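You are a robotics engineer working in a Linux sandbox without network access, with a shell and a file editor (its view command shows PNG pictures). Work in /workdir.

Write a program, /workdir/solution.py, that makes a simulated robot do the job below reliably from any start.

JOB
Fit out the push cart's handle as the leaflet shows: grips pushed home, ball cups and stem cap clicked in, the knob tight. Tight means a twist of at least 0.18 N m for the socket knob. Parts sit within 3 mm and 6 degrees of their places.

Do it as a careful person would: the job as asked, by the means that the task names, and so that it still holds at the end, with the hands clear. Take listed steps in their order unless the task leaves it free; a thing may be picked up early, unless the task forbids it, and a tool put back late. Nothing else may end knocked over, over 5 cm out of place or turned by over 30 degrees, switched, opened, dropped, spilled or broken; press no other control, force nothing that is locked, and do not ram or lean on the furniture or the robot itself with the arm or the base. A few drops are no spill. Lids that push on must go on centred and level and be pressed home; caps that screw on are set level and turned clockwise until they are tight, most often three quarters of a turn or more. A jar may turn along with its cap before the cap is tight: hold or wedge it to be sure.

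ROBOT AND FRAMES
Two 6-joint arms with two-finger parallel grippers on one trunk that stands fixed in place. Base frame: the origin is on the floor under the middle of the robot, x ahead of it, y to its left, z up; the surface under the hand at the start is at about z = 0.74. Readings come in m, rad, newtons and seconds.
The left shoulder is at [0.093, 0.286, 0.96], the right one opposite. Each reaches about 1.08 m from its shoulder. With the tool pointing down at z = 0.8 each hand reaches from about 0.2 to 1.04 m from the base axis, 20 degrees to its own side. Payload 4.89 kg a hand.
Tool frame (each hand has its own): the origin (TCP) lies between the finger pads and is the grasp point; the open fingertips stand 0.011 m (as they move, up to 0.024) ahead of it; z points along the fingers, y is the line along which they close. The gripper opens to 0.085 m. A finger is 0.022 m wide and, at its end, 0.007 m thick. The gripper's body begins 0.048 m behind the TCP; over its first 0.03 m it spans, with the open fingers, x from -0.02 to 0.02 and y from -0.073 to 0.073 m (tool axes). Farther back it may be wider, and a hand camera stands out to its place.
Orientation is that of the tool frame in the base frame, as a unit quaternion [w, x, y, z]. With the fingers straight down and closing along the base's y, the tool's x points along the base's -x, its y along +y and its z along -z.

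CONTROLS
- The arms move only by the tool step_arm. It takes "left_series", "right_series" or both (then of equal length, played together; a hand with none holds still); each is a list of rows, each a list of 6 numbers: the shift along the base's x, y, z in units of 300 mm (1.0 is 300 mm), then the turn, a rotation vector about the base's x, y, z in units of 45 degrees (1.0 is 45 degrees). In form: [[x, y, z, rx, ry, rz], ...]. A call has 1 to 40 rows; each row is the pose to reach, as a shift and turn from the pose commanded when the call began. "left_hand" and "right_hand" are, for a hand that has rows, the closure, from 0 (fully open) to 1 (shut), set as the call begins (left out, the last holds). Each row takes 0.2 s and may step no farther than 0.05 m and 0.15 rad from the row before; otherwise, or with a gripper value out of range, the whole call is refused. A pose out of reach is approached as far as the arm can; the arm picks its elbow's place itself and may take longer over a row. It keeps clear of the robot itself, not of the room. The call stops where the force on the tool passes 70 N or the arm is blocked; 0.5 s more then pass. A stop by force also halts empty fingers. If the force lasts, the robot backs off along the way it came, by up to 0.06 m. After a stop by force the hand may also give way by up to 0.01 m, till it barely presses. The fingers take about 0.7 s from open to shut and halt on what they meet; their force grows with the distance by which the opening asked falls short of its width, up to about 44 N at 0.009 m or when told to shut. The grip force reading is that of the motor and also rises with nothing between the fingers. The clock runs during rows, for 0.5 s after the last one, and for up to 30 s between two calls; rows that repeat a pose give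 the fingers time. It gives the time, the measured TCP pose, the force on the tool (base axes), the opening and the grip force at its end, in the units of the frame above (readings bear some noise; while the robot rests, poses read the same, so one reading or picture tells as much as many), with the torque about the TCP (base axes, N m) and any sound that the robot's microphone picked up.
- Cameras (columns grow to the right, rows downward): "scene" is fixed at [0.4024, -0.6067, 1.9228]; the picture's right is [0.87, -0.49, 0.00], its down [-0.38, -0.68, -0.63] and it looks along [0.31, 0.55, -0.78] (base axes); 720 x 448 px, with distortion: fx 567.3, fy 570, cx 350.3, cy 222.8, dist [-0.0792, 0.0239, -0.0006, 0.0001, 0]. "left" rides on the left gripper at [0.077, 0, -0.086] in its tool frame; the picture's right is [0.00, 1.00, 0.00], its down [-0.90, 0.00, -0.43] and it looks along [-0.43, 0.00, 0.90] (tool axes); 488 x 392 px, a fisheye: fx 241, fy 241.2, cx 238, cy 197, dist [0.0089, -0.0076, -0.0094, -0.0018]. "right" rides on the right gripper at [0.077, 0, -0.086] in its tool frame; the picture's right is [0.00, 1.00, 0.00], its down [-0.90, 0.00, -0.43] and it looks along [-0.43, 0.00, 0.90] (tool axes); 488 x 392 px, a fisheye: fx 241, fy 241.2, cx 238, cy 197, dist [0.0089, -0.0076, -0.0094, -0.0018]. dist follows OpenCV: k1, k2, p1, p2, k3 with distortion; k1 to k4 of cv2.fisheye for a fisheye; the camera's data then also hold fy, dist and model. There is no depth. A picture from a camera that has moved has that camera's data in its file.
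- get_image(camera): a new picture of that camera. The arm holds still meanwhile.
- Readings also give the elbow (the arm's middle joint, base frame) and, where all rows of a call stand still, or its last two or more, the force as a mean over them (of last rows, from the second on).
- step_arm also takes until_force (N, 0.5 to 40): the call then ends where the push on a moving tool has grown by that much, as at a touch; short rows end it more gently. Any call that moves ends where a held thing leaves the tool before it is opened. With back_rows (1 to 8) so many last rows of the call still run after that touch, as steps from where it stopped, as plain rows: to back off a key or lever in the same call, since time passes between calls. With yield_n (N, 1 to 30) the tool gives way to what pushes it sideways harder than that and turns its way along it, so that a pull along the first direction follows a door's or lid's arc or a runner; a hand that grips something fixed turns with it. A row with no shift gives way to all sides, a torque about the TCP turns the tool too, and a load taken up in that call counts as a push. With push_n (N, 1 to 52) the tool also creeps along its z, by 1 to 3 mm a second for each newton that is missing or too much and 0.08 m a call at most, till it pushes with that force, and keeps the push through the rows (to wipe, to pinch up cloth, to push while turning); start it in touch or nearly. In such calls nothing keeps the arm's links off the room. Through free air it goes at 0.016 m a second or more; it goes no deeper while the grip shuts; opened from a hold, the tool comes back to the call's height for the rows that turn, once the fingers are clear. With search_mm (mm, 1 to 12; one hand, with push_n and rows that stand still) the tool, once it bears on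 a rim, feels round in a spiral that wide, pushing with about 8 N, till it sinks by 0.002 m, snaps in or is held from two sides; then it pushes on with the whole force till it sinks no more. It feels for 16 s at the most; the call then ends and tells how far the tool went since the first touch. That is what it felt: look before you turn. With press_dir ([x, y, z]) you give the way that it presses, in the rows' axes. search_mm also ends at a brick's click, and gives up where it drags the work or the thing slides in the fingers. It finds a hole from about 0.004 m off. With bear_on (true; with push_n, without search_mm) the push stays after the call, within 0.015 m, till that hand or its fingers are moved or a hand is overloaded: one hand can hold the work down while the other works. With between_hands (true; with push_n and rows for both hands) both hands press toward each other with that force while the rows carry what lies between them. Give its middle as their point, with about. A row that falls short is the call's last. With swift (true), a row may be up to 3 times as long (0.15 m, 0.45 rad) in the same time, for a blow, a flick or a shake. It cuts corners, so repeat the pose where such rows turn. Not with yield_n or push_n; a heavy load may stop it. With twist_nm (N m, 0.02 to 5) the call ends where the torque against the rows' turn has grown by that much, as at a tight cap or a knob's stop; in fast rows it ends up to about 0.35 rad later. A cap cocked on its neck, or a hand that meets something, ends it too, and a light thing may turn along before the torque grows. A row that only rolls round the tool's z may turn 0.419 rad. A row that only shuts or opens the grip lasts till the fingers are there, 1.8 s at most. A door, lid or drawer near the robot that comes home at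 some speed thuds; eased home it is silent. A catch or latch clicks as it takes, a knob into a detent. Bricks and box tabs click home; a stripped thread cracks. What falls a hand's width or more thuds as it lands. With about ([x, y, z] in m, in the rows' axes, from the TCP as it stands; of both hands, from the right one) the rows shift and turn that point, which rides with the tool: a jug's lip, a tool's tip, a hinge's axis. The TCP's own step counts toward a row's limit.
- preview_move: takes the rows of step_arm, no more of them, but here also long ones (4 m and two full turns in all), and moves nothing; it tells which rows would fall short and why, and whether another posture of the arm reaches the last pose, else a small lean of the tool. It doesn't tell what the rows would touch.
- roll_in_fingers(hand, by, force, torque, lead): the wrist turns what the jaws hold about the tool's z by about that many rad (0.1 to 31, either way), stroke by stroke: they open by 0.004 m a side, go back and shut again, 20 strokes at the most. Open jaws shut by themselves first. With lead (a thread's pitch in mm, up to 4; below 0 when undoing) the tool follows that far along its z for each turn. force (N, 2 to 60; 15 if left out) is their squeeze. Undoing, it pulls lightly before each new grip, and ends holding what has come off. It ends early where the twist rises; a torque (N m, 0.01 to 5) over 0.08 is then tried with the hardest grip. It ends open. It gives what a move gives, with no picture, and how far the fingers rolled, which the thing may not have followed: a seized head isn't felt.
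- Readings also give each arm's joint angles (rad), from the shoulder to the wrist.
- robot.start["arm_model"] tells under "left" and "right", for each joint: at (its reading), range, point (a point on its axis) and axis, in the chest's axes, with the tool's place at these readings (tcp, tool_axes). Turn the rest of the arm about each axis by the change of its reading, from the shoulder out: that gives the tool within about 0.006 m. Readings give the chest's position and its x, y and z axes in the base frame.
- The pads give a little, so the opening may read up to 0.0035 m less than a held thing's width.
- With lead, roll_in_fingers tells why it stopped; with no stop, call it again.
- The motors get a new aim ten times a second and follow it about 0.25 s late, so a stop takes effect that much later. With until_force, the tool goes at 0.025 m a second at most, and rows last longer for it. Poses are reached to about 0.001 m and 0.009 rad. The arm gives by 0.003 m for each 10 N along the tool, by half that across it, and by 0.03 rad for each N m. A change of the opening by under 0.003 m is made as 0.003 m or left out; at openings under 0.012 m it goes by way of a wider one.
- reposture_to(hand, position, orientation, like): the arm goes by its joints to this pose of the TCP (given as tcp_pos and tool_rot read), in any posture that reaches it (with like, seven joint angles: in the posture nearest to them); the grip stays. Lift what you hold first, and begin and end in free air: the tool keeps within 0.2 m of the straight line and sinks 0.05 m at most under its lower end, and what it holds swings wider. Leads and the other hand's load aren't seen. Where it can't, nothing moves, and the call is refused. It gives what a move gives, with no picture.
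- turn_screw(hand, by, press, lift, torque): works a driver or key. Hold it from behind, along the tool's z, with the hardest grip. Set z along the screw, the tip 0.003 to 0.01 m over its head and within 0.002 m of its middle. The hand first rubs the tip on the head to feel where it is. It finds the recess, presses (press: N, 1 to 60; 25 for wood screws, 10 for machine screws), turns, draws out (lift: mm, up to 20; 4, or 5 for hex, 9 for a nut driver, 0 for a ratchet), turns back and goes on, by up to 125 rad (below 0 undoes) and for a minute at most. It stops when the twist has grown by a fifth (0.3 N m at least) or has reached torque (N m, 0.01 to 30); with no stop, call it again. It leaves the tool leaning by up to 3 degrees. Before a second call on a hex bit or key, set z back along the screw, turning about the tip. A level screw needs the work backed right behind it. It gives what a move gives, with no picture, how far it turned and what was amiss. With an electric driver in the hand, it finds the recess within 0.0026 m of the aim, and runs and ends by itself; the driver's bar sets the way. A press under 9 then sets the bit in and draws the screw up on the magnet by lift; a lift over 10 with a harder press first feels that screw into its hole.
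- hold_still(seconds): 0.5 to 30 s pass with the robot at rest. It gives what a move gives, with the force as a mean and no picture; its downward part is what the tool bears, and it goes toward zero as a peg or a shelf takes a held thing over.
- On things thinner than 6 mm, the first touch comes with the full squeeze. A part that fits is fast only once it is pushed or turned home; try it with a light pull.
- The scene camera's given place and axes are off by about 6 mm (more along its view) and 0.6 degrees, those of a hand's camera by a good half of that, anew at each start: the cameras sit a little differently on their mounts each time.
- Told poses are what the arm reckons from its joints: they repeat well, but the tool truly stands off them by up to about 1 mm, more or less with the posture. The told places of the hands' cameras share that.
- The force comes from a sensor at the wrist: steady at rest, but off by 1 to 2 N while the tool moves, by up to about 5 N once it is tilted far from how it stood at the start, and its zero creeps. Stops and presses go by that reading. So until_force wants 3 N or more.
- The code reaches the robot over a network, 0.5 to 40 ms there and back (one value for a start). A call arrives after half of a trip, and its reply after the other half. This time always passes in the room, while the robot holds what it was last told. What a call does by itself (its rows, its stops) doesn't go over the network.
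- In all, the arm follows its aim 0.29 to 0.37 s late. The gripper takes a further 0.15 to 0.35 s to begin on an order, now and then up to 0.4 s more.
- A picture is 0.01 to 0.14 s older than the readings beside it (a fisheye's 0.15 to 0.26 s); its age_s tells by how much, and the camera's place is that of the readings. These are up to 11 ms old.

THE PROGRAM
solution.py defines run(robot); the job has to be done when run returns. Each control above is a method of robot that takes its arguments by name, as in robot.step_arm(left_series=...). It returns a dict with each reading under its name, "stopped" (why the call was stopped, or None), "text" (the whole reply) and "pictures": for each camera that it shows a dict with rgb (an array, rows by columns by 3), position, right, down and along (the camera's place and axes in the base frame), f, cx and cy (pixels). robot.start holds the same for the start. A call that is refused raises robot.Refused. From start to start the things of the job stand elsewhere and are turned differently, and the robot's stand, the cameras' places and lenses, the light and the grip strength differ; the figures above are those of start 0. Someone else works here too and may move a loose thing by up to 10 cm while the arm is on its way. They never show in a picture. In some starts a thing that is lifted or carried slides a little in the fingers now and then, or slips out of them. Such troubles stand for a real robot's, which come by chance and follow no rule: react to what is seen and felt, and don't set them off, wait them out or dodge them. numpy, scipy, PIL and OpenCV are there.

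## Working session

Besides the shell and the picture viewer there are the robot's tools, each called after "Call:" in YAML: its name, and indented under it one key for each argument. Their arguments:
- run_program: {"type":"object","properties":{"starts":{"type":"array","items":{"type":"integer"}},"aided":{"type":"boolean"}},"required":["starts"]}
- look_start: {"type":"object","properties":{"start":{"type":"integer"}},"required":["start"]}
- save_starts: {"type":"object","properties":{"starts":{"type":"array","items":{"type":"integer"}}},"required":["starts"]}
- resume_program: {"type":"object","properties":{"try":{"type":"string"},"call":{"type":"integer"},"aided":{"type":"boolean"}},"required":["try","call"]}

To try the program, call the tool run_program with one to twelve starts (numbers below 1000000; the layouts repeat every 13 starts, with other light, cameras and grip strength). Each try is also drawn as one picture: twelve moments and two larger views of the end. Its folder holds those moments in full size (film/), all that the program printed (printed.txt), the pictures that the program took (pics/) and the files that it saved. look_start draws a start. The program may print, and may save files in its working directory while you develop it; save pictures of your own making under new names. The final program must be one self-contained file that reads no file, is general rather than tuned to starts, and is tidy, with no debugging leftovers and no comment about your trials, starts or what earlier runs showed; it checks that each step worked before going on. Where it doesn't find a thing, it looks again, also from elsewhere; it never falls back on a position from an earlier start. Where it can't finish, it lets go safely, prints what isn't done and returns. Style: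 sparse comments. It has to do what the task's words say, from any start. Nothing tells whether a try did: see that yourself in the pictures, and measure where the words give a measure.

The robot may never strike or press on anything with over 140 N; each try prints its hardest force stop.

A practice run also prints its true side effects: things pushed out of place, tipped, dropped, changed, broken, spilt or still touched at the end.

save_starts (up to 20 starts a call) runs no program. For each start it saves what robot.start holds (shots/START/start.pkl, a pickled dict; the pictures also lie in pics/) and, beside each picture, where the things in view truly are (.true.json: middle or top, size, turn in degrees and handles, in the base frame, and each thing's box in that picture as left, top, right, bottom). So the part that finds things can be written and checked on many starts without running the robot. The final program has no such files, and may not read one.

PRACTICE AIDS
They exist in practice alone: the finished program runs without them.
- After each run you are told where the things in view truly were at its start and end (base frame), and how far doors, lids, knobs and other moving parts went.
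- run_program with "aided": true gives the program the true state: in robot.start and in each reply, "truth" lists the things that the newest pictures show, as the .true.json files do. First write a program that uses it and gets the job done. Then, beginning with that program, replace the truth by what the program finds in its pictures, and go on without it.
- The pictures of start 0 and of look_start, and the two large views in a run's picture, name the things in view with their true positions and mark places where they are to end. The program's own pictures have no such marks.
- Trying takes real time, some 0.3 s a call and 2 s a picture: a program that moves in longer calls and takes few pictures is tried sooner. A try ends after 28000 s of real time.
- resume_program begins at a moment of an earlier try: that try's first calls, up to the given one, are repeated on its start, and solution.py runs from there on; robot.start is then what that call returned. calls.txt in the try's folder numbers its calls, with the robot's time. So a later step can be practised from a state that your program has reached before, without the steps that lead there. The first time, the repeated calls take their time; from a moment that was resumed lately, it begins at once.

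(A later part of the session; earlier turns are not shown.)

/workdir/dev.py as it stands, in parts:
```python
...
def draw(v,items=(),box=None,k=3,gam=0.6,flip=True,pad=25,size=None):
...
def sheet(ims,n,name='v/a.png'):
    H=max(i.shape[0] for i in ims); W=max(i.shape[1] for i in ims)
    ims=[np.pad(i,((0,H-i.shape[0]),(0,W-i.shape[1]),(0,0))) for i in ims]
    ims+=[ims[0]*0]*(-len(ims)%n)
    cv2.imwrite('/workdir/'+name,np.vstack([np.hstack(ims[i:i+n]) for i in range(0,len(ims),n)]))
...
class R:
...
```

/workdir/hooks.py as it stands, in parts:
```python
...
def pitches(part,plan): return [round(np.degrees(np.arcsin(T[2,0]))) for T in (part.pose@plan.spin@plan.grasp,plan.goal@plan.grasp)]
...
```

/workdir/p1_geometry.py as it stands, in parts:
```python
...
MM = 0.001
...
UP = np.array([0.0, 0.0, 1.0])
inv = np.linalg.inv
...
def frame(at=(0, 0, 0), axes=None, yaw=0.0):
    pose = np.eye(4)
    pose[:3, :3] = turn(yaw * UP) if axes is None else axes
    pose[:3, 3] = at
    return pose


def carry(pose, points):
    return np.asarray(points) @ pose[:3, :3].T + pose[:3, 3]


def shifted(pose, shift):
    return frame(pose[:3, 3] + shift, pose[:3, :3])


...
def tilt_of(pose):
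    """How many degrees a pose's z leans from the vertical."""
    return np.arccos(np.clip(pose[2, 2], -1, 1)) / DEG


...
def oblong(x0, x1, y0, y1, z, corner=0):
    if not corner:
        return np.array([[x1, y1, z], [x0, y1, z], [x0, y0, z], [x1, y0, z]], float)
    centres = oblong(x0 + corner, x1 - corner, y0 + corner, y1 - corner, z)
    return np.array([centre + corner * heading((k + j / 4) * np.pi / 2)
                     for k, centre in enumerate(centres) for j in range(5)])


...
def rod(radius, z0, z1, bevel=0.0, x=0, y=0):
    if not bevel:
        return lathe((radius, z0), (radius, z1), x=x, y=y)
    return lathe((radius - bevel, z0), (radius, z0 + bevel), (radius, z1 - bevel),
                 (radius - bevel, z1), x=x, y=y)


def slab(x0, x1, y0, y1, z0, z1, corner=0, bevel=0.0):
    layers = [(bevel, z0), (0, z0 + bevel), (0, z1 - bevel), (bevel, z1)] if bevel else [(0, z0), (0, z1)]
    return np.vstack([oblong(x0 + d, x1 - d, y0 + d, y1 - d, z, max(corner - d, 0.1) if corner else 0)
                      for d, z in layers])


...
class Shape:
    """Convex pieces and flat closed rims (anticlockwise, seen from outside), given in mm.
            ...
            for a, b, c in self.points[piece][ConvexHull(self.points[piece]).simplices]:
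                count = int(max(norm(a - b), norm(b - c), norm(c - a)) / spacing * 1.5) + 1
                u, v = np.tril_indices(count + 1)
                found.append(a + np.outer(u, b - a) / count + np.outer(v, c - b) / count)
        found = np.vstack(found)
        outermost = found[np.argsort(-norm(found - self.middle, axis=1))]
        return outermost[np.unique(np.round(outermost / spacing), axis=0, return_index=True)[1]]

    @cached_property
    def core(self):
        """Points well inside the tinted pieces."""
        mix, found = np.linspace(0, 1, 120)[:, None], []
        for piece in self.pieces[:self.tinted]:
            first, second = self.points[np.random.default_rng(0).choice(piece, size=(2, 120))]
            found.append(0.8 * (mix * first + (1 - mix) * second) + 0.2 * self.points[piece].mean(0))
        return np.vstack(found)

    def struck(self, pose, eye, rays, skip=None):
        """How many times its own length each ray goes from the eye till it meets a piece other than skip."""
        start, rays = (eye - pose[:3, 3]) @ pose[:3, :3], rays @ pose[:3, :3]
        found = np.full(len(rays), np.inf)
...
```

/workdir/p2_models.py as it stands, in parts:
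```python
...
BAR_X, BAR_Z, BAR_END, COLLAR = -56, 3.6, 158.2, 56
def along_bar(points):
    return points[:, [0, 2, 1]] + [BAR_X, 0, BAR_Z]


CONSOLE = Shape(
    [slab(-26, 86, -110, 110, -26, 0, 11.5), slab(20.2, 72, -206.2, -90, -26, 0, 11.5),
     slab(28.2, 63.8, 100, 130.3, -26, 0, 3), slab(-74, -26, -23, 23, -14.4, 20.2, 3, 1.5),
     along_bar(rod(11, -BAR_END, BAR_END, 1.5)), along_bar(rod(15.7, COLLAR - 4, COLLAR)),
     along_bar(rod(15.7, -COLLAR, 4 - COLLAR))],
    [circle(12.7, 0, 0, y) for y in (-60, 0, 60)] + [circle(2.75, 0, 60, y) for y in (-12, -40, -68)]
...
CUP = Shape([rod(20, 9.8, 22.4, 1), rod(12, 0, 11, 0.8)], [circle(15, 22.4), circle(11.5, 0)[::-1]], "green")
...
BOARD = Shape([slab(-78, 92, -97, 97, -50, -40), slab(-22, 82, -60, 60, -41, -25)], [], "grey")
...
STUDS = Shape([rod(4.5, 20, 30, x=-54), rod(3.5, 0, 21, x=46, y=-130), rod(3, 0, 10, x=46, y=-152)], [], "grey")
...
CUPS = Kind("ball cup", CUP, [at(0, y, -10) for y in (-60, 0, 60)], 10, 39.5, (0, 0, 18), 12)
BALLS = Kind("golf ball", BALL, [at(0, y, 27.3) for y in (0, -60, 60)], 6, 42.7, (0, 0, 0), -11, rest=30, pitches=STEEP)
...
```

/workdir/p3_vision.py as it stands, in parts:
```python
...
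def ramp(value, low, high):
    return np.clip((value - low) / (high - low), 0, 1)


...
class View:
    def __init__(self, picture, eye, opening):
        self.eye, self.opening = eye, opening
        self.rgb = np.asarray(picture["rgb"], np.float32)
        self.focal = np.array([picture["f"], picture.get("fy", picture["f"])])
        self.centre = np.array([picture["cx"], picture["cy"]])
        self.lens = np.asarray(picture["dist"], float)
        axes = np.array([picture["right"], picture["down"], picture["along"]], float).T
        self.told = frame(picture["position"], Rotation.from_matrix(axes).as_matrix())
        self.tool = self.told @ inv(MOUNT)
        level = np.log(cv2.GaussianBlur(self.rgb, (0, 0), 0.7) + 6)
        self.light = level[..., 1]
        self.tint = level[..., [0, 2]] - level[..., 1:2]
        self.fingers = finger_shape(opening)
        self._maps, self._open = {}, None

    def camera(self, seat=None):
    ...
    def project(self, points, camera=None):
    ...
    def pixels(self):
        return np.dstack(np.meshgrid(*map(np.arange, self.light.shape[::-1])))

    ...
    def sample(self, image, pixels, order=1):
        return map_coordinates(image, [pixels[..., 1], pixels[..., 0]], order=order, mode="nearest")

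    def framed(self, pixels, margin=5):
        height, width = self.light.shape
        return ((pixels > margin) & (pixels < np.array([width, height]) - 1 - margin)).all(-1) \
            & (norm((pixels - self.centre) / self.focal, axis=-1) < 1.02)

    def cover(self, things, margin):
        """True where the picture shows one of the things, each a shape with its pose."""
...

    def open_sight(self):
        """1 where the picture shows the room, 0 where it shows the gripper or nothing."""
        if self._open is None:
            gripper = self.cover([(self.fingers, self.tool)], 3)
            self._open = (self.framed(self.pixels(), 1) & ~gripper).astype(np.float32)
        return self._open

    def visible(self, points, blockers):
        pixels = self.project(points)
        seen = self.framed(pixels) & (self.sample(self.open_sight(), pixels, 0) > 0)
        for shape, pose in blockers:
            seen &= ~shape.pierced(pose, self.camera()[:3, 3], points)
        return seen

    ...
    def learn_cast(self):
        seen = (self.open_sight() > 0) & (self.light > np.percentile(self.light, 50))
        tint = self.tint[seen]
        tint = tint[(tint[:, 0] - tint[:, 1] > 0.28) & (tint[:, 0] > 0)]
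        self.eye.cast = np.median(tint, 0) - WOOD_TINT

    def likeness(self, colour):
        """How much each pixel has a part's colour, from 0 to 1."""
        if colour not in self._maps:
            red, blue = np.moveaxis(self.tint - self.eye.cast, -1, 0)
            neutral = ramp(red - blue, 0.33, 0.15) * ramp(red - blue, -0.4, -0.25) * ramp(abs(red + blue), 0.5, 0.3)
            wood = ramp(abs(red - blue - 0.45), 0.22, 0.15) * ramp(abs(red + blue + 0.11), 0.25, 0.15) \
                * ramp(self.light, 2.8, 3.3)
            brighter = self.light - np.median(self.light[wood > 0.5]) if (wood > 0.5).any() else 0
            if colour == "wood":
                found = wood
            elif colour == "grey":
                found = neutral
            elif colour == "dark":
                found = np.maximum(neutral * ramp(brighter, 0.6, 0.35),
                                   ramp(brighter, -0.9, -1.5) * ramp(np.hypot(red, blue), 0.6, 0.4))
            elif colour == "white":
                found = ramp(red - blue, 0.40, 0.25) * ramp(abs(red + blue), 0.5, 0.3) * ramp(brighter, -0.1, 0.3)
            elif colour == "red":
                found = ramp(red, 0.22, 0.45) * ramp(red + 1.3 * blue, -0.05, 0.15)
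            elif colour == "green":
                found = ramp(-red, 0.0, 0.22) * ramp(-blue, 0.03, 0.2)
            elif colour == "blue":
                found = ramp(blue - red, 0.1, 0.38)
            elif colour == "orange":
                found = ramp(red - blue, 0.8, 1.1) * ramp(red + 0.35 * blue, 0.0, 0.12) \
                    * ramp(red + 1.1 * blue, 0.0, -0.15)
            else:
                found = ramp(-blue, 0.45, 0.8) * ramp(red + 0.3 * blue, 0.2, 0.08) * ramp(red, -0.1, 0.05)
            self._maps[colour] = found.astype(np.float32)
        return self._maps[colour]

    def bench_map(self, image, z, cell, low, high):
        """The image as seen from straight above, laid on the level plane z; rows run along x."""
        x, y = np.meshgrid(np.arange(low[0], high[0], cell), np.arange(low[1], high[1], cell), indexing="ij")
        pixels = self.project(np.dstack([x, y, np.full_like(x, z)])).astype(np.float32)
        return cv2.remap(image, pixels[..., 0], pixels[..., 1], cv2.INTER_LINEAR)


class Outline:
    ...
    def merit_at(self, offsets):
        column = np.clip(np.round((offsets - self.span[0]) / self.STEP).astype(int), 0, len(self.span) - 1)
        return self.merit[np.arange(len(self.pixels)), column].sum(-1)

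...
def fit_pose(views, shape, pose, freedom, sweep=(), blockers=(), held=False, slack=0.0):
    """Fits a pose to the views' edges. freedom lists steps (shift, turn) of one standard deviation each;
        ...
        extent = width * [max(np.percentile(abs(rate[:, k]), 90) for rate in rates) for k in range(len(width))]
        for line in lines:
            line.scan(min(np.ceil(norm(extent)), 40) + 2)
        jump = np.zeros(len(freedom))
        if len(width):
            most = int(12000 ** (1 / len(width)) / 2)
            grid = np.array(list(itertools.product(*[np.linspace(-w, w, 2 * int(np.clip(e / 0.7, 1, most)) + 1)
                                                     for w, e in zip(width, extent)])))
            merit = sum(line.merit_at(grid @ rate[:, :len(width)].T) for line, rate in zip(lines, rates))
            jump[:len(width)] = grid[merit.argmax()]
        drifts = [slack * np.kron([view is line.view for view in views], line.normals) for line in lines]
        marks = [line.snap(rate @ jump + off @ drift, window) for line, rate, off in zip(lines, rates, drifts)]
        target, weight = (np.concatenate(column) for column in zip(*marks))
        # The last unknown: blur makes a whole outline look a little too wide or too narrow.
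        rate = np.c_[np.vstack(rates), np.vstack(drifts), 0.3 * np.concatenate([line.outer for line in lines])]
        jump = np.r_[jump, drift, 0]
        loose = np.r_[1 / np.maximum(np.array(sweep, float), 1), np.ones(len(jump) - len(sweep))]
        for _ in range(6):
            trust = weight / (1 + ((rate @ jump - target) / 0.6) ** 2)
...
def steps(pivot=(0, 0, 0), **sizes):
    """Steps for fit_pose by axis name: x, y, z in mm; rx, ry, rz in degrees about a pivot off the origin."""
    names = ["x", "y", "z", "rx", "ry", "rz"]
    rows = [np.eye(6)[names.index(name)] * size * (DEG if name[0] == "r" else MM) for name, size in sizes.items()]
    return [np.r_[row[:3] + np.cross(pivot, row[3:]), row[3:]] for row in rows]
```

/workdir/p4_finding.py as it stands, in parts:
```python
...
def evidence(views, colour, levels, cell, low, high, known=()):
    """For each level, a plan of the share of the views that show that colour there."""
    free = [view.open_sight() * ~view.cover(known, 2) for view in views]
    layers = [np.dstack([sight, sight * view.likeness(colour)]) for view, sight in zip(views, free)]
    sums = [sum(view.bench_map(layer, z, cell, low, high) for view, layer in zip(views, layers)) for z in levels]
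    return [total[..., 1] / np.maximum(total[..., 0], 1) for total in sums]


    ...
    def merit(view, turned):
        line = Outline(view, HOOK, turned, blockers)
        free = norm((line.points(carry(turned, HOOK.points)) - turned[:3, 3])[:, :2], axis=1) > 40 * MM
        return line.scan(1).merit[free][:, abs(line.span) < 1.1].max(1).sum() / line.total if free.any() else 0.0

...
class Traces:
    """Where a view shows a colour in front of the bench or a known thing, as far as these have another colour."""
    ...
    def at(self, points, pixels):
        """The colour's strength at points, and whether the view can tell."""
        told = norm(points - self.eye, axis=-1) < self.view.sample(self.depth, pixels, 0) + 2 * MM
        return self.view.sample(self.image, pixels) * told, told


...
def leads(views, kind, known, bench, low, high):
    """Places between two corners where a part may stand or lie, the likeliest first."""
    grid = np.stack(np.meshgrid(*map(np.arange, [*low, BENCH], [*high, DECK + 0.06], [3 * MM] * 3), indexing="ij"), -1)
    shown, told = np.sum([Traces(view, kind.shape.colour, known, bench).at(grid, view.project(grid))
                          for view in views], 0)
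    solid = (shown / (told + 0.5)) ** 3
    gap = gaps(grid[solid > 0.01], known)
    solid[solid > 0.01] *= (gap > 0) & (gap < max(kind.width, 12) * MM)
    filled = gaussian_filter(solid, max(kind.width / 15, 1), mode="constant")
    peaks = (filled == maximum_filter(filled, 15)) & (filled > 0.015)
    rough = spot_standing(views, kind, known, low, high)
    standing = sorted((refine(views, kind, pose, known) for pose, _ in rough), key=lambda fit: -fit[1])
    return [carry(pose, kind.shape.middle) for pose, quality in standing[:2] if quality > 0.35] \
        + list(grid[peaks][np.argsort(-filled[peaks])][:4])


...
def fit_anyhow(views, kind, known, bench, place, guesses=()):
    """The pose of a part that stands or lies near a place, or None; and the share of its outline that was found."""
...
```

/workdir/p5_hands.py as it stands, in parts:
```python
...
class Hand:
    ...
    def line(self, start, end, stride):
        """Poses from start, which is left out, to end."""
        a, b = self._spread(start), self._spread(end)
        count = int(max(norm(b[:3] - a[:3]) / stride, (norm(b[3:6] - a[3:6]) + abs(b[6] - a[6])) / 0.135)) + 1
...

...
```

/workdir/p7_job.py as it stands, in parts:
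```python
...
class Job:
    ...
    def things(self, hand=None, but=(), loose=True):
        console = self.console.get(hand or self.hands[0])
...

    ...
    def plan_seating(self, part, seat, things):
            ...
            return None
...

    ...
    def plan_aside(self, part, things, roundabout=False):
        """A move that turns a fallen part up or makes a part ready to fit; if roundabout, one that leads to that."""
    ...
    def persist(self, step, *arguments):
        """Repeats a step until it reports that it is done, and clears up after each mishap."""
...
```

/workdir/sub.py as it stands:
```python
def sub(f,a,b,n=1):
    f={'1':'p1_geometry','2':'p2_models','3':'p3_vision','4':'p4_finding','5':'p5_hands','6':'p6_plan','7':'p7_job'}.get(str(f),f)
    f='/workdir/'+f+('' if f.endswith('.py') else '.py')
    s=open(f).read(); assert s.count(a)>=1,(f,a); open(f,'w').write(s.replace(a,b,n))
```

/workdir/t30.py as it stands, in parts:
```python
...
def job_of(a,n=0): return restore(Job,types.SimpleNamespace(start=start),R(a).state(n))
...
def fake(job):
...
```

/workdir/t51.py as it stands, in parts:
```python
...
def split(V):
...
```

```bash
cd /workdir && grep -n -A60 "DROPPED ball cup" runs/024_start80/log.txt | grep -v "look\|rough" | cut -c1-180 | head -50; ls runs/024_start80 | head -80 | tr '\n' ' '
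```

```text
269:   > DROPPED ball cup [0.8267, 0.1545, 0.8131] 14 20
270-158 l 2  t 341.5 [0.8252, 0.1546, 0.8953] F [1.0, 0.4, -0.1] M [-0.04, 0.14, 0.01] w 0.056 0.1
271-   > TROUBLE test drop
272-159 l 17 {left_hand: 0.0} t 345.8 [0.8763, 0.2409, 0.9206] F [-0.2, 0.8, 1.3] M [-0.04, -0.09, 0.02] w 0.0848 0.0
274-161 l 13 {left_hand: 0.0} t 349.1 [0.7756, 0.2412, 0.9193] F [0.3, 2.6, -0.2] M [-0.36, -0.04, -0.05] w 0.0848 0.1
276-163 l 13 {left_hand: 0.0} t 352.4 [0.8652, 0.154, 0.9196] F [0.6, 0.9, 0.2] M [-0.12, 0.09, 0.02] w 0.0848 0.0
278-165 l 18 {left_hand: 0.0} t 357.9 [0.8488, 0.1256, 0.8644] F [0.4, 0.7, 0.6] M [-0.1, 0.07, 0.01] w 0.0848 0.0
280-167 l 19 {left_hand: 0.0} t 362.4 [0.8536, 0.1359, 0.8651] F [0.3, 0.6, 0.3] M [-0.08, 0.04, 0.02] w 0.0848 0.2
281-168 l 7 {left_hand: 0.0} t 364.4 [0.855, 0.1389, 0.865] F [0.3, 0.3, 0.4] M [-0.02, 0.04, 0.01] w 0.0848 0.1
283-170 l 14 {left_hand: 0.0} t 367.9 [0.8896, 0.1479, 0.8647] F [0.2, 0.0, 0.8] M [0.0, 0.03, 0.0] w 0.0848 0.0
291-   >   anyhow [0.8681, 0.1544, 0.7967] 175 0.38 1.0 283 -6 -5
292-   >   anyhow [0.8693, 0.1553, 0.7962] 161 0.43 1.0 307 8 -10
293-   >   anyhow [0.8681, 0.1549, 0.7887] 3 0.38 1.0 344 -8 -12
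294-   >   anyhow [0.8701, 0.1527, 0.7926] 157 0.5 1.0 235 24 -13
295-   >   anyhow [0.8695, 0.1526, 0.7925] 27 0.4 1.0 333 1 -12
296-   >   anyhow [0.8695, 0.1537, 0.7985] 45 0.38 1.0 337 -5 -7
297-   > inspected ball cup [0.8687, 0.1605, 0.8] 3 None ('TRUE', ([0.809, 0.03, 0.791], 0))
298-172 l 19 {left_hand: 0.0} t 376.7 [0.7081, 0.4349, 0.9556] F [0.8, 0.2, 0.2] M [0.0, 0.11, 0.01] w 0.0848 0.1
299-173 l 3 {left_hand: 0.0} t 377.9 [0.6984, 0.4503, 0.9607] F [1.2, 0.3, 0.2] M [-0.03, 0.17, 0.0] w 0.0848 0.0
301-175 l 7 {left_hand: 0.0} t 380.1 [0.9, 0.4493, 0.9593] F [-0.1, 1.6, -1.7] M [-0.23, -0.13, -0.05] w 0.0848 0.2
303-177 l 9 {left_hand: 0.0} t 382.6 [0.699, 0.2198, 0.96] F [0.8, 0.6, 0.2] M [-0.09, 0.13, 0.01] w 0.0848 0.1
305-179 l 7 {left_hand: 0.0} t 384.7 [0.899, 0.2201, 0.9594] F [0.3, 2.7, -1.2] M [-0.39, -0.08, -0.1] w 0.0848 0.1
307-181 l 9  t 387.2 [0.6191, 0.4594, 0.9999] F [1.1, 0.6, 0.7] M [-0.07, 0.15, 0.01] w 0.0848 0.0
308-182 r 11 {right_hand: 0.0} t 390.1 [0.7002, -0.0204, 0.9597] F [-0.8, -0.5, -0.3] M [0.05, -0.14, -0.01] w 0.0848 0.1
310-184 r 7 {right_hand: 0.0} t 392.2 [0.8999, -0.0208, 0.96] F [-0.4, -0.3, 0.2] M [0.03, -0.07, 0.03] w 0.0848 0.0
312-186 r 9 {right_hand: 0.0} t 394.7 [0.7, -0.2604, 0.9612] F [-0.3, 0.7, -0.3] M [-0.12, -0.02, 0.0] w 0.0848 0.0
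314-188 r 7 {right_hand: 0.0} t 396.8 [0.9006, -0.2608, 0.9603] F [-0.4, -0.1, -0.7] M [0.0, -0.1, 0.03] w 0.0848 0.2
316-190 r 7  t 404.5 [0.6194, -0.3806, 1.0002] F [-0.2, 0.7, 0.5] M [-0.11, -0.03, 0.0] w 0.0848 0.2
317-191 l 21 {left_hand: 0.0} t 409.4 [0.8584, 0.2363, 0.9199] F [0.0, 0.7, 1.1] M [-0.04, -0.06, 0.0] w 0.0848 0.1
319-193 l 21 {left_hand: 0.0} t 414.3 [0.8499, 0.15, 0.9198] F [0.7, 0.7, 0.1] M [-0.09, 0.11, 0.01] w 0.0848 0.0
321-195 l 17 {left_hand: 0.0} t 418.4 [0.809, 0.0494, 0.9199] F [1.0, -0.3, 0.0] M [0.03, 0.2, 0.07] w 0.0848 0.0
323-197 l 21 {left_hand: 0.0} t 424.6 [0.8366, 0.1, 0.8809] F [0.6, 0.1, 0.2] M [-0.03, 0.1, 0.03] w 0.0848 0.0
324-198 l 11 {left_hand: 0.0} t 427.5 [0.8485, 0.1213, 0.865] F [0.3, 0.3, 0.2] M [-0.06, 0.05, 0.01] w 0.0848 0.1
326-200 l 19 {left_hand: 0.0} t 432.0 [0.8555, 0.1318, 0.8646] F [0.5, 0.5, 0.3] M [-0.06, 0.08, 0.0] w 0.0848 0.1
327-201 l 7 {left_hand: 0.0} t 434.0 [0.8565, 0.1339, 0.8642] F [0.5, 0.7, -0.1] M [-0.1, 0.07, 0.02] w 0.0848 0.1
329-203 l 14 {left_hand: 0.0} t 437.6 [0.8913, 0.1438, 0.8657] F [0.4, 0.5, 0.1] M [-0.05, 0.07, 0.01] w 0.0848 0.0
calls.txt d026_take.jpg d038_take.jpg d061_inspect0.jpg d061_inspect1.jpg d061_inspect2.jpg d063_take.jpg d069_aim.jpg d078_gap.jpg d081_take.jpg d088_aim.jpg d099_gap.jpg d1010_take.jpg d1016_aim.jpg d1024_done.jpg d1026_take.jpg d102_take.jpg d1032_aim.jpg d1040_done.jpg d1042_take.jpg d1048_aim.jpg d1054_done.jpg d1056_take.jpg d1062_aim.jpg d1069_done.jpg d1071_take.jpg d1077_aim.jpg d1082_done.jpg d1085_take.jpg d108_aim.jpg d1091_aim.jpg d1096_done.jpg d1099_take.jpg d1105_aim.jpg d1114_done.jpg d1116_take.jpg d1122_aim.jpg d118_done.jpg d120_take.jpg d1239_take.jpg d1245_aim.jpg d1250_done.jpg d127_aim.jpg d134_done.jpg d136_take.jpg d142_aim.jpg d149_done.jpg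 d151_take.jpg d171_inspect0.jpg d171_inspect1.jpg d171_inspect2.jpg d204_inspect0.jpg d204_inspect1.jpg d204_inspect2.jpg d225_take.jpg d232_aim.jpg d239_done.jpg d246_inspect0.jpg d246_inspect1.jpg d246_inspect2.jpg d248_take.jpg d255_aim.jpg d262_done.jpg d264_take.jpg d270_aim.jpg d277_done.jpg d283_inspect0.jpg d283_inspect1.jpg d283_inspect2.jpg d297_inspect0.jpg d297_inspect1.jpg d297_inspect2.jpg d299_take.jpg d305_aim.jpg d310_done.jpg d316_inspect0.jpg d316_inspect1.jpg d316_inspect2.jpg d330_inspect0.jpg d330_inspect1.jpg 
```

View /workdir/runs/024_start80/d171_inspect0.jpg

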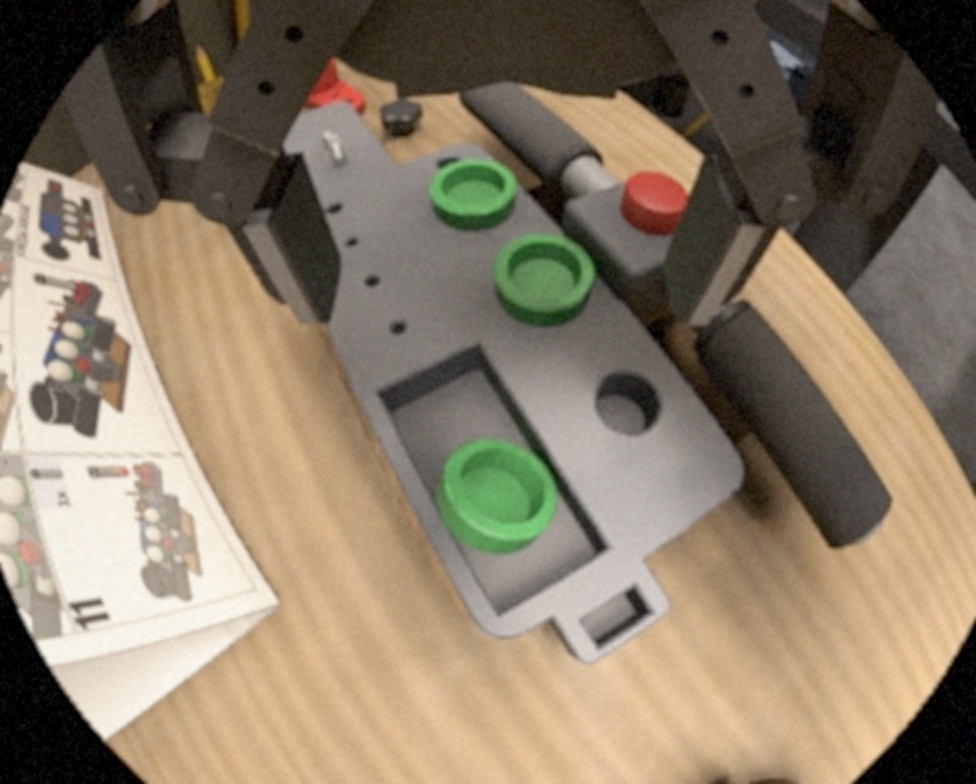

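```bash
cd /workdir && python3 - <<'E'
from sub import sub
s=open('p3_vision.py').read()
a=s.index('    def likeness(self, colour):'); b=s.index('    def bench_map(')
s=s[:a]+'''    def likeness(self, colour):
        """How much each pixel has a part's colour, from 0 to 1."""
        if colour != self._colour:
            self._colour, self._map = colour, self._match(colour).astype(np.float32)
        return self._map

    def _match(self, colour):
        red, blue = np.moveaxis(self.tint - self.eye.cast, -1, 0)
        if colour == "red":
            return ramp(red, 0.22, 0.45) * ramp(red + 1.3 * blue, -0.05, 0.15)
        if colour == "green":
            return ramp(-red, 0.0, 0.22) * ramp(-blue, 0.03, 0.2)
        if colour == "blue":
            return ramp(blue - red, 0.1, 0.38)
        if colour == "orange":
            return ramp(red - blue, 0.8, 1.1) * ramp(red + 0.35 * blue, 0.0, 0.12) * ramp(red + 1.1 * blue, 0.0, -0.15)
        if colour == "yellow":
            return ramp(-blue, 0.45, 0.8) * ramp(red + 0.3 * blue, 0.2, 0.08) * ramp(red, -0.1, 0.05)
        neutral = ramp(red - blue, 0.33, 0.15) * ramp(red - blue, -0.4, -0.25) * ramp(abs(red + blue), 0.5, 0.3)
        if colour == "grey":
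            return neutral
        wood = ramp(abs(red - blue - 0.45), 0.22, 0.15) * ramp(abs(red + blue + 0.11), 0.25, 0.15) \\
            * ramp(self.light, 2.8, 3.3)
        if colour == "wood":
            return wood
        brighter = self.light - np.median(self.light[wood > 0.5]) if (wood > 0.5).any() else 0
        if colour == "white":
            return ramp(red - blue, 0.40, 0.25) * ramp(abs(red + blue), 0.5, 0.3) * ramp(brighter, -0.1, 0.3)
        return np.maximum(neutral * ramp(brighter, 0.6, 0.35),
                          ramp(brighter, -0.9, -1.5) * ramp(np.hypot(red, blue), 0.6, 0.4))

'''+s[b:]
open('p3_vision.py','w').write(s)
sub(3,'''        self._maps, self._open = {}, None
''','''        self._colour = self._map = None
''')
sub(3,'''    def open_sight(self):
        """1 where the picture shows the room, 0 where it shows the gripper or nothing."""
        if self._open is None:
            gripper = self.cover([(self.fingers, self.tool)], 3)
            self._open = (self.framed(self.pixels(), 1) & ~gripper).astype(np.float32)
        return self._open
''','''    @cached_property
    def open_sight(self):
        """True where the picture shows the room, and not the gripper or nothing."""
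        return self.framed(self.pixels(), 1) & ~self.cover([(self.fingers, self.tool)], 3)
''')
sub(3,'self.sample(self.open_sight(), pixels, 0)','self.sample(self.open_sight, pixels, 0)')
sub(3,'(self.open_sight() > 0) &','self.open_sight &')
sub(3,'''        self.rgb = np.asarray(picture["rgb"], np.float32)
''','''        self.rgb = np.asarray(picture["rgb"])
''')
sub(3,'cv2.GaussianBlur(self.rgb, (0, 0), 0.7)','cv2.GaussianBlur(self.rgb.astype(np.float32), (0, 0), 0.7)')
sub(3,'self.light = level[..., 1]\n','self.light = level[..., 1].copy()\n')
sub(3,'[pixels[..., 1], pixels[..., 0]], order=order, mode="nearest")','[pixels[..., 1], pixels[..., 0]], np.float32, order, "nearest")')
sub(3,'''            merit = sum(line.merit_at(grid @ rate[:, :len(width)].T) for line, rate in zip(lines, rates))
            jump[:len(width)] = grid[merit.argmax()]
''','''            merits = [sum(line.merit_at(batch @ rate[:, :len(width)].T) for line, rate in zip(lines, rates))
                      for batch in np.array_split(grid, len(grid) // 500 + 1)]
            jump[:len(width)] = grid[np.concatenate(merits).argmax()]
''')
sub(4,'''    free = [view.open_sight() * ~view.cover(known, 2) for view in views]
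    layers = [np.dstack([sight, sight * view.likeness(colour)]) for view, sight in zip(views, free)]
    sums = [sum(view.bench_map(layer, z, cell, low, high) for view, layer in zip(views, layers)) for z in levels]
    return [total[..., 1] / np.maximum(total[..., 0], 1) for total in sums]
''','''    total = 0
    for view in views:
        free = view.open_sight & ~view.cover(known, 2)
        layers = np.dstack([free, free * view.likeness(colour)])
        total += np.array([view.bench_map(layers, z, cell, low, high) for z in levels])
    return total[..., 1] / np.maximum(total[..., 0], 1)
''')
sub(4,'view.open_sight()','view.open_sight')
sub(4,'''    shown, told = np.sum([Traces(view, kind.shape.colour, known, bench).at(grid, view.project(grid))
                          for view in views], 0)
''','''    shown, told = sum(np.array(Traces(view, kind.shape.colour, known, bench).at(grid, view.project(grid)))
                      for view in views)
''')
E
grep -n "open_sight()\|_maps\|\.rgb" p*.py hooks.py; python3 t80.py 024_79
```

```text
p3_vision.py:34:        self.rgb = np.asarray(picture["rgb"])
p3_vision.py:41:        level = np.log(cv2.GaussianBlur(self.rgb.astype(np.float32), (0, 0), 0.7) + 6)
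p3_vision.py:207:        profile = np.dstack([sum(self.view.sample(self.view.rgb[..., c], line + k * side) for k in (-1, 0, 1)) / 3
hooks.py:44:    im=cv2.resize(np.ascontiguousarray(v.rgb[:,:,::-1]),None,fx=k,fy=k,interpolation=cv2.INTER_CUBIC)
py 10 10
import 96 97
loaded 136 104
uint8
views 150 150
spot 172 160
calib 173 166
[0.8085 0.0896 0.7876]
golf ball[[0.9197, 0.462], [0.9211, 0.4042], [0.9183, 0.5197]] 191 175
lid[[0.7705, 0.3949]] 196 177
umbrella socket[[0.8713, -0.1384]] 200 175
stem cap[[0.6574, 0.2596]] 200 173
ball cup[[0.8251, 0.2395], [0.8397, 0.4292], [0.7677, 0.4908]] 200 175
brush[[1.0009, -0.1841]] 200 174
golf tee[[0.9709, -0.2574], [0.9855, -0.224], [0.9562, -0.2904]] 200 174
pencil[[0.9392, -0.3212]] 200 174
drink holder[[0.6563, 0.4339]] 200 178
foam grip[[0.665, -0.0392], [0.6851, 0.1593]] 200 171
umbrella tube[[0.7747, -0.1381]] 200 177
knob[[0.76, -0.2079]] 200 177
leaflet 200 169
24.530328273773193
```

```bash
cd /workdir && for d in runs/01[6-9]_* runs/02*; do awk -v d=$d '/=====/{cur=$0} /DROPPED/{dr=NR} /left the fingers|does not sit in the fingers/{if(NR-dr>3) print d, cur, "|", $0}' $d/log.txt 2>/dev/null; done | sed 's/   > //g' | cut -c1-150; ls -d runs/01[6-9]_* runs/02* | wc -l
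cat > t81.py <<'E'
exec(open('dev.py').read())
def log(*a): pass
r=R('024_80'); vs=[r.view(n) for n in (166,169,171)]
C=r.console['left']
for z in (-.012,-.016,-.02,-.024):
    pose=frame([.8687,.1605,.79+z])
    for sw in ((10,10,4),(3,3,3),(1.5,1.5)): pose,s=fit_pose(vs,CUP,pose,steps(x=1,y=1,z=1,rx=2,ry=2),sw,[(CONSOLE,shifted(C,-.012*UP))],slack=1)
    print((inv(C)@pose)[:3,3]*1e3,tilt_of(pose),s)
F=[(Shape([slab(35.6,78.2,9.7,100.4,-d-1,-d)],[oblong(35.6,78.2,9.7,100.4,-d)]),C) for d in (16,)]
sheet([draw(v,F+[(CUP,pose)],k=3,size=(170,150)) for v in vs],3)
E
python3 t81.py
```

```text
runs/018_start25 ===== knob right 15.0 0.57 [0, 0] | TROUBLE the part left the fingers
runs/018_start30 ===== aside umbrella socket right 7.2 [0.7873, -0.1701, 0.7401] [-38, 52] 0 | TROUBLE the part left the fingers
runs/018_start31 ===== umbrella socket right 15.0 0.96 [-15, -15] | TROUBLE the part left the fingers
runs/019_start5 ===== knob right 15.0 0.96 [0, 0] | TROUBLE the part left the fingers
runs/021_start43 ===== drink holder left 15.0 0.68 [0, 0] | TROUBLE the part left the fingers
runs/021_start46 ===== foam grip left 15.0 0.67 [0, 0] | TROUBLE the part left the fingers
runs/022_start52 ===== foam grip right 15.0 0.74 [0, 0] | TROUBLE the part left the fingers
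runs/022_start52 ===== foam grip right 15.0 0.74 [0, 0] | TROUBLE the part left the fingers
runs/022_start58 ===== lid left 15.0 1.08 [0, 0] | TROUBLE the part left the fingers
runs/023_start60 ===== golf tee right 7.1 1.27 [-24, -25] | TROUBLE the part left the fingers
runs/023_start64 ===== golf tee right 7.1 1.08 [-25, -25] | TROUBLE the part left the fingers
runs/024_start72 ===== lid left 15.0 1.13 [0, 0] | TROUBLE the part left the fingers
74
[ 58.6605  64.4937 -18.0623] 0.7116051403786566 0.4604519774011299
[ 58.6725  64.4652 -18.6139] 0.4593002004614679 0.4576271186440678
[ 58.6894  64.4816 -18.567 ] 0.39901142742621765 0.4689265536723164
[ 58.5497  64.3788 -18.6086] 0.6953317066855501 0.4604519774011299
```

View /workdir/v/a.png

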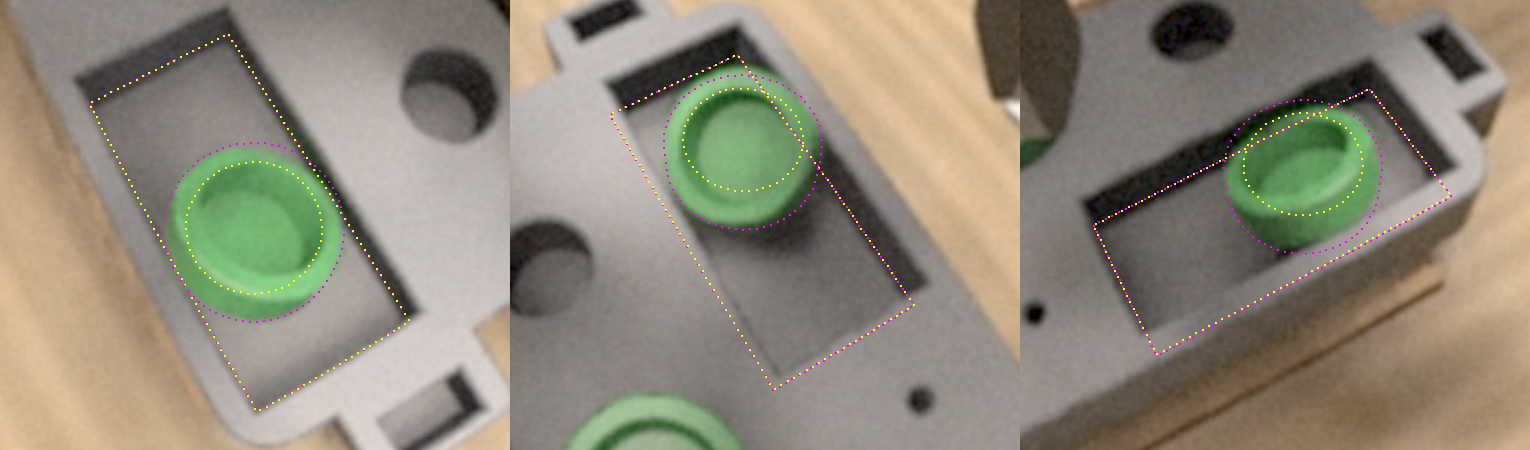

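```bash
cd /workdir && python3 - <<'E'
from sub import sub
sub(2,'''CONSOLE = Shape(
    [slab(-26, 86, -110, 110, -26, 0, 11.5), slab(20.2, 72, -206.2, -90, -26, 0, 11.5),
     slab(28.2, 63.8, 100, 130.3, -26, 0, 3), slab(-74, -26, -23, 23, -14.4, 20.2, 3, 1.5),
     along_bar(rod(11, -BAR_END, BAR_END, 1.5)), along_bar(rod(15.7, COLLAR - 4, COLLAR)),
     along_bar(rod(15.7, -COLLAR, 4 - COLLAR))],
    [circle''','''BLOCK = slab(-26, 86, -110, 110, -26, 0, 11.5)
LIMBS = [slab(20.2, 72, -206.2, -90, -26, 0, 11.5), slab(28.2, 63.8, 100, 130.3, -26, 0, 3),
         slab(-74, -26, -23, 23, -14.4, 20.2, 3, 1.5), along_bar(rod(11, -BAR_END, BAR_END, 1.5)),
         along_bar(rod(15.7, COLLAR - 4, COLLAR)), along_bar(rod(15.7, -COLLAR, 4 - COLLAR))]
CONSOLE = Shape(
    [BLOCK, *LIMBS],
    [circle''')
sub(2,'''       oblong(35.5, 56.6, 115.7, 126.8, 0)], "grey")
''','''       oblong(35.5, 56.6, 115.7, 126.8, 0)], "grey")
# The same as an obstacle, with its tray cut out.
BODY = Shape([np.minimum(BLOCK, limit) for limit in ((35.6, 110, 0), (86, 9.7, 0), (86, 110, -16))]
             + [np.maximum(BLOCK, limit) for limit in ((78.2, -110, -26), (-26, 100.4, -26))] + LIMBS, [], "grey")
''')
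sub(7,'(CONSOLE, BOARD, STUDS)','(BODY, BOARD, STUDS)')
sub('hooks',"id(CONSOLE):'CONSOLE'","id(BODY):'BODY'")
sub('dev','(CONSOLE,BOARD,STUDS)','(BODY,BOARD,STUDS)')
E
cat > t81.py <<'E'
__name__='x'
exec(open('t30.py').read())
def log(*a): print(*a)
r=R('024_80'); vs=[r.view(n) for n in (166,169,171)]
job=job_of('024_80',157); part=[p for p in job.parts if p.kind is CUPS and not p.seated][0]
known=job.things(but=[part]); t=time.time()
print(leads([r.view(n) for n in (160,162,164)],CUPS,known,job.bench,np.array([.65,0]),np.array([1,.33])))
pose,s=fit_anyhow(vs,CUPS,known,job.bench,np.array([0.8687, 0.1605, 0.8]))
print(s,time.time()-t)
if pose is not None:
  print((inv(r.console['left'])@pose)[:3,3]*1e3,tilt_of(pose))
  sheet([draw(v,[(CUP,pose)],k=3,size=(170,150)) for v in vs],3)
  part.pose=pose; part.strayed=True
  p=job.plan_seating(part,CUPS.seats[2],known); print(p and (p.room,p.cost,pitches(part,p)))
  p=job.plan_aside(part,known); print(p and (p.room,p.cost,pitches(part,p)))
E
python3 t81.py
```

```text
[array([0.869, 0.156, 0.791])]
  rough [0.8648 0.1527 0.7898] 160 0.89
  rough [0.8657 0.1546 0.7876] 18 0.88
  rough [0.8682 0.1521 0.7865] 22 0.87
  rough [0.867  0.1522 0.787 ] 40 0.86
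  rough [0.8712 0.1537 0.7896] 91 0.86
  rough [0.8706 0.1552 0.7958] 121 0.85
  anyhow [0.8668 0.1536 0.7916] 156 0.62 1.0 313 69 0
  anyhow [0.8705 0.155  0.7824] 28 0.83 1.0 328 140 -5
  anyhow [0.8698 0.1556 0.783 ] 23 0.6 1.0 337 67 -5
  anyhow [0.8705 0.155  0.7825] 28 0.82 1.0 328 139 -5
  anyhow [0.8748 0.1537 0.7882] 97 0.5 1.0 192 19 -5
  anyhow [0.8709 0.1592 0.7925] 114 0.51 1.0 244 26 -3
0.8262195121951219 5.429020166397095
[ 65.7089  66.5311 -16.7474] 28.042288854150385
(np.float64(0.0016112684646183923), np.float64(2.9847238798505114), [-27, 0])
(np.float64(0.007797270627568304), np.float64(2.6850909030893586), [-2, -30])
```

View /workdir/v/a.png

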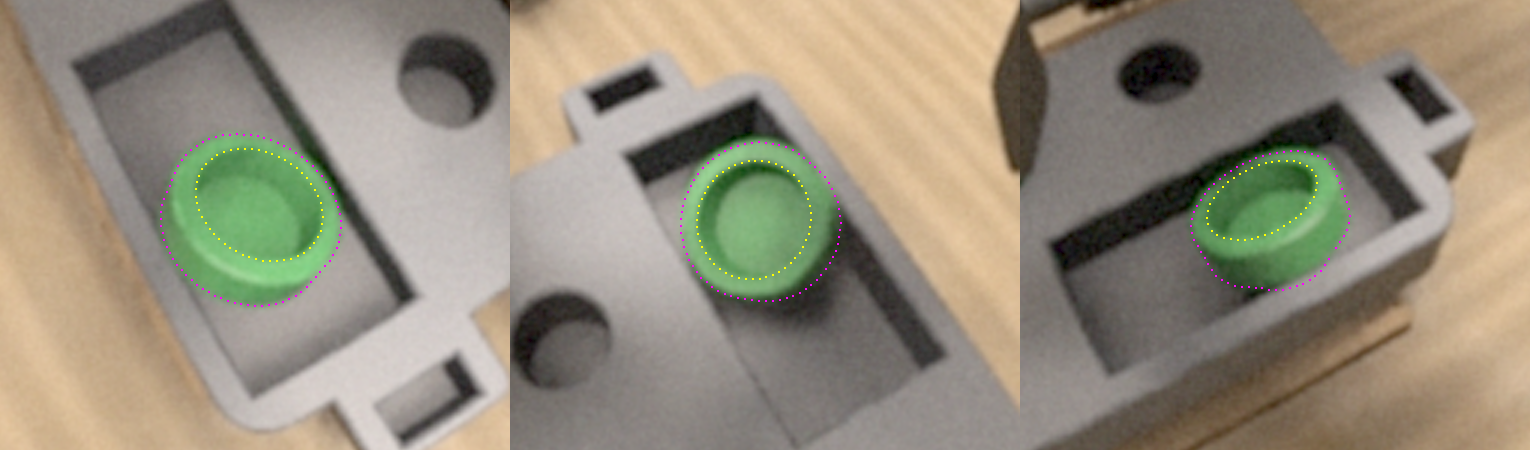

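```bash
cd /workdir && cat > t82.py <<'E'
__name__='x'
exec(open('t30.py').read())
def log(*a): print('   ',*a)
r=R('024_79')
n=[int(l.split()[1]) for l in open(r.dir+'/log.txt') if l.startswith('STATE') and 'golf ball' in l]
for k in (0,2):
  for y in (31.2,42,55,68,78.9):
    job=fake(job_of('024_79',n[k])); part=[p for p in job.parts if p.kind is BALLS and not p.seated][0]
    part.pose=frame(carry(r.console['left'],np.array([57,y,5.4])*MM)); part.strayed=True
    job.drag=lambda part: print('drag') 
    print(k,y)
    try: job.persist(job.advance,BALLS,BALLS.seats[k]); print('   ->',part.seated)
    except DeadEnd as e: print('DEAD',e)
E
python3 t82.py; grep -n -A90 "DROPPED golf tee" runs/024_start75/log.txt | grep "DROPPED\|inspected\|GAVE" | cut -c1-180; ls runs/024_start75 | grep inspect0 | tr '\n' ' '
```

```text
0 31.2
    ===== golf ball left 10.0 0.07 [0, 0]
   -> False
0 42
    ===== golf ball left 10.0 0.07 [0, 0]
   -> False
0 55
    ===== golf ball left 7.4 0.11 [0, 0]
   -> True
0 68
    ===== golf ball left 10.0 0.07 [0, 0]
   -> False
0 78.9
    ===== golf ball left 10.0 0.07 [0, 0]
   -> False
2 31.2
    ===== aside golf ball left 3.8 [0.9614 0.1284 0.7614] [-15, -15] 0
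    ===== golf ball left 15.0 0.83 [-15, -15]
   -> True
2 42
    ===== aside golf ball left 3.8 [0.9614 0.1284 0.7614] [-15, -15] 0
    ===== golf ball left 15.0 0.83 [-15, -15]
   -> True
2 55
    ===== golf ball left 7.4 0.19 [0, 0]
   -> True
2 68
    ===== aside golf ball left 3.8 [0.9614 0.1434 0.7614] [-15, -15] 0
    ===== golf ball left 15.0 0.79 [-15, -15]
   -> True
2 78.9
    ===== aside golf ball left 3.8 [0.9614 0.1584 0.7614] [-15, -15] 0
    ===== golf ball left 15.0 0.75 [-15, -15]
   -> True
483:   > DROPPED golf tee [0.9958, -0.1598, 0.804] 3 26
511-   > inspected golf tee [0.9658, -0.1538, 0.749] 3 None ('TRUE', ([0.966, -0.177, 0.743], 86))
534-   > inspected golf tee [0.9388, -0.1598, 0.827] 3 None ('TRUE', ([0.966, -0.177, 0.743], 86))
554-   > inspected golf tee [0.9268, -0.2498, 0.758] 3 None ('TRUE', ([0.952, -0.266, 0.772], 3))
d166_inspect0.jpg d202_inspect0.jpg d285_inspect0.jpg d293_inspect0.jpg d300_inspect0.jpg d324_inspect0.jpg d331_inspect0.jpg d383_inspect0.jpg d408_inspect0.jpg d415_inspect0.jpg d437_inspect0.jpg d467_inspect0.jpg 
```

```bash
cd /workdir && sed -n 470,512p runs/024_start75/log.txt | cut -c1-150 | grep -v look; python3 - <<'E'
import cv2,numpy as np
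ims=[cv2.resize(cv2.imread(f'/workdir/runs/024_start75/d285_inspect{k}.jpg'),None,fx=.6,fy=.6) for k in range(3)]
cv2.imwrite('/workdir/v/a.png',np.hstack(ims))
E
```

```text
STATE 263 golf tee
   > ===== golf tee right 6.2 1.36 [-24, -25]
   > FAKE golf tee [-0.3, 0.0, 2.7] -0.0
264 r 14 {right_hand: 0.78} t 558.9 [0.944, -0.2303, 0.8425] F [-0.6, -0.2, 0.3] M [0.01, -0.12, 0.01] w 0.0172 0.1
   > sighted golf tee [ 0.6   0.73  0.   11.87  2.49  0.  ] 0.96
266 r 1  t 559.9 [0.9441, -0.2302, 0.8367] F [-1.6, 0.0, 0.4] M [0.01, -0.23, 0.0] w 0.0172 0.0
267 r 4 {until_force: 6} t 561.8 [0.9443, -0.2297, 0.8122] F [-0.5, -0.1, 0.2] M [0.01, -0.1, 0.02] w 0.0168 0.2
268 r 1 {right_hand: 1.0} t 563.4 [0.9444, -0.2298, 0.8123] F [-0.5, -0.2, 0.3] M [0.03, -0.09, 0.03] w 0.0108 40.0
   > grasp miss [-0.11 -0.08  0.45 -7.33  2.19  4.37] 0.0108
269 r 3  t 564.7 [0.944, -0.2299, 0.8364] F [-1.4, 0.4, 0.0] M [-0.06, -0.24, -0.03] w 0.0108 39.7
270 r 3  t 566.1 [0.9732, -0.2066, 0.8361] F [-1.0, 0.0, 0.1] M [-0.01, -0.17, -0.02] w 0.0108 39.9
271 r 5 {right_hand: 0.68} t 567.9 [0.9949, -0.1606, 0.8422] F [-1.0, -0.2, 0.0] M [0.03, -0.18, -0.04] w 0.0272 0.0
   > DROPPED golf tee [0.9958, -0.1598, 0.804] 3 26
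272 r 2  t 569.0 [0.9949, -0.1603, 0.902] F [-0.5, 0.2, -0.1] M [0.0, -0.11, -0.03] w 0.0272 0.0
   > TROUBLE test drop
273 r 7 {right_hand: 0.0} t 571.3 [0.8206, -0.1596, 0.9201] F [-0.5, -0.2, 0.5] M [0.04, -0.09, -0.01] w 0.0853 0.0
275 r 13 {right_hand: 0.0} t 574.6 [0.8716, -0.2466, 0.9208] F [-0.7, 0.6, 0.3] M [-0.08, -0.11, -0.07] w 0.0853 0.0
277 r 17 {right_hand: 0.0} t 578.8 [0.8858, -0.1397, 0.9201] F [-1.2, -1.2, 0.3] M [0.18, -0.18, -0.03] w 0.0853 0.1
279 r 21 {right_hand: 0.0} t 584.8 [0.8816, -0.1104, 0.8865] F [-0.7, -1.1, 0.1] M [0.14, -0.14, 0.03] w 0.0853 0.1
280 r 9 {right_hand: 0.0} t 587.4 [0.88, -0.1035, 0.8682] F [-1.1, -1.0, -0.1] M [0.12, -0.19, 0.06] w 0.0853 0.1
282 r 15 {right_hand: 0.0} t 591.1 [0.8799, -0.2037, 0.8864] F [-1.3, 0.3, 0.2] M [-0.05, -0.2, -0.06] w 0.0853 0.1
284 r 10 {right_hand: 0.0} t 593.9 [0.9169, -0.2404, 0.8688] F [-0.8, 0.5, 0.3] M [-0.07, -0.12, -0.05] w 0.0853 0.1
   >   rough [0.996, -0.1433, 0.7916] 50 0.35
   >   rough [0.9839, -0.1716, 0.8092] 29 0.35
   >   rough [0.9989, -0.1099, 0.7932] 38 0.35
   >   rough [0.9542, -0.1787, 0.7514] 103 0.35
   >   rough [1.0121, -0.1792, 0.7881] 14 0.35
   >   rough [0.9479, -0.149, 0.7536] 93 0.35
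   >   anyhow [0.9996, -0.1422, 0.7898] 63 0.58 0.0 72 4 5
   >   anyhow [0.984, -0.1666, 0.8084] 38 0.48 0.0 78 2 23
   >   anyhow [0.9988, -0.1118, 0.7884] 40 0.35 0.0 83 -1 6
   >   anyhow [0.9531, -0.1841, 0.7528] 103 0.0 0.0 6 -1 -10
   >   anyhow [1.0097, -0.1776, 0.7784] 31 0.4 0.0 104 0 6
   >   anyhow [0.9505, -0.154, 0.7541] 93 0.0 0.0 5 -1 -9
   > inspected golf tee [0.9658, -0.1538, 0.749] 3 None ('TRUE', ([0.966, -0.177, 0.743], 86))
286 r 23 {right_hand: 0.0} t 602.6 [0.9087, -0.1983, 0.8887] F [-0.3, -0.5, -0.2] M [0.1, -0.06, -0.04] w 0.0853 0.1
```

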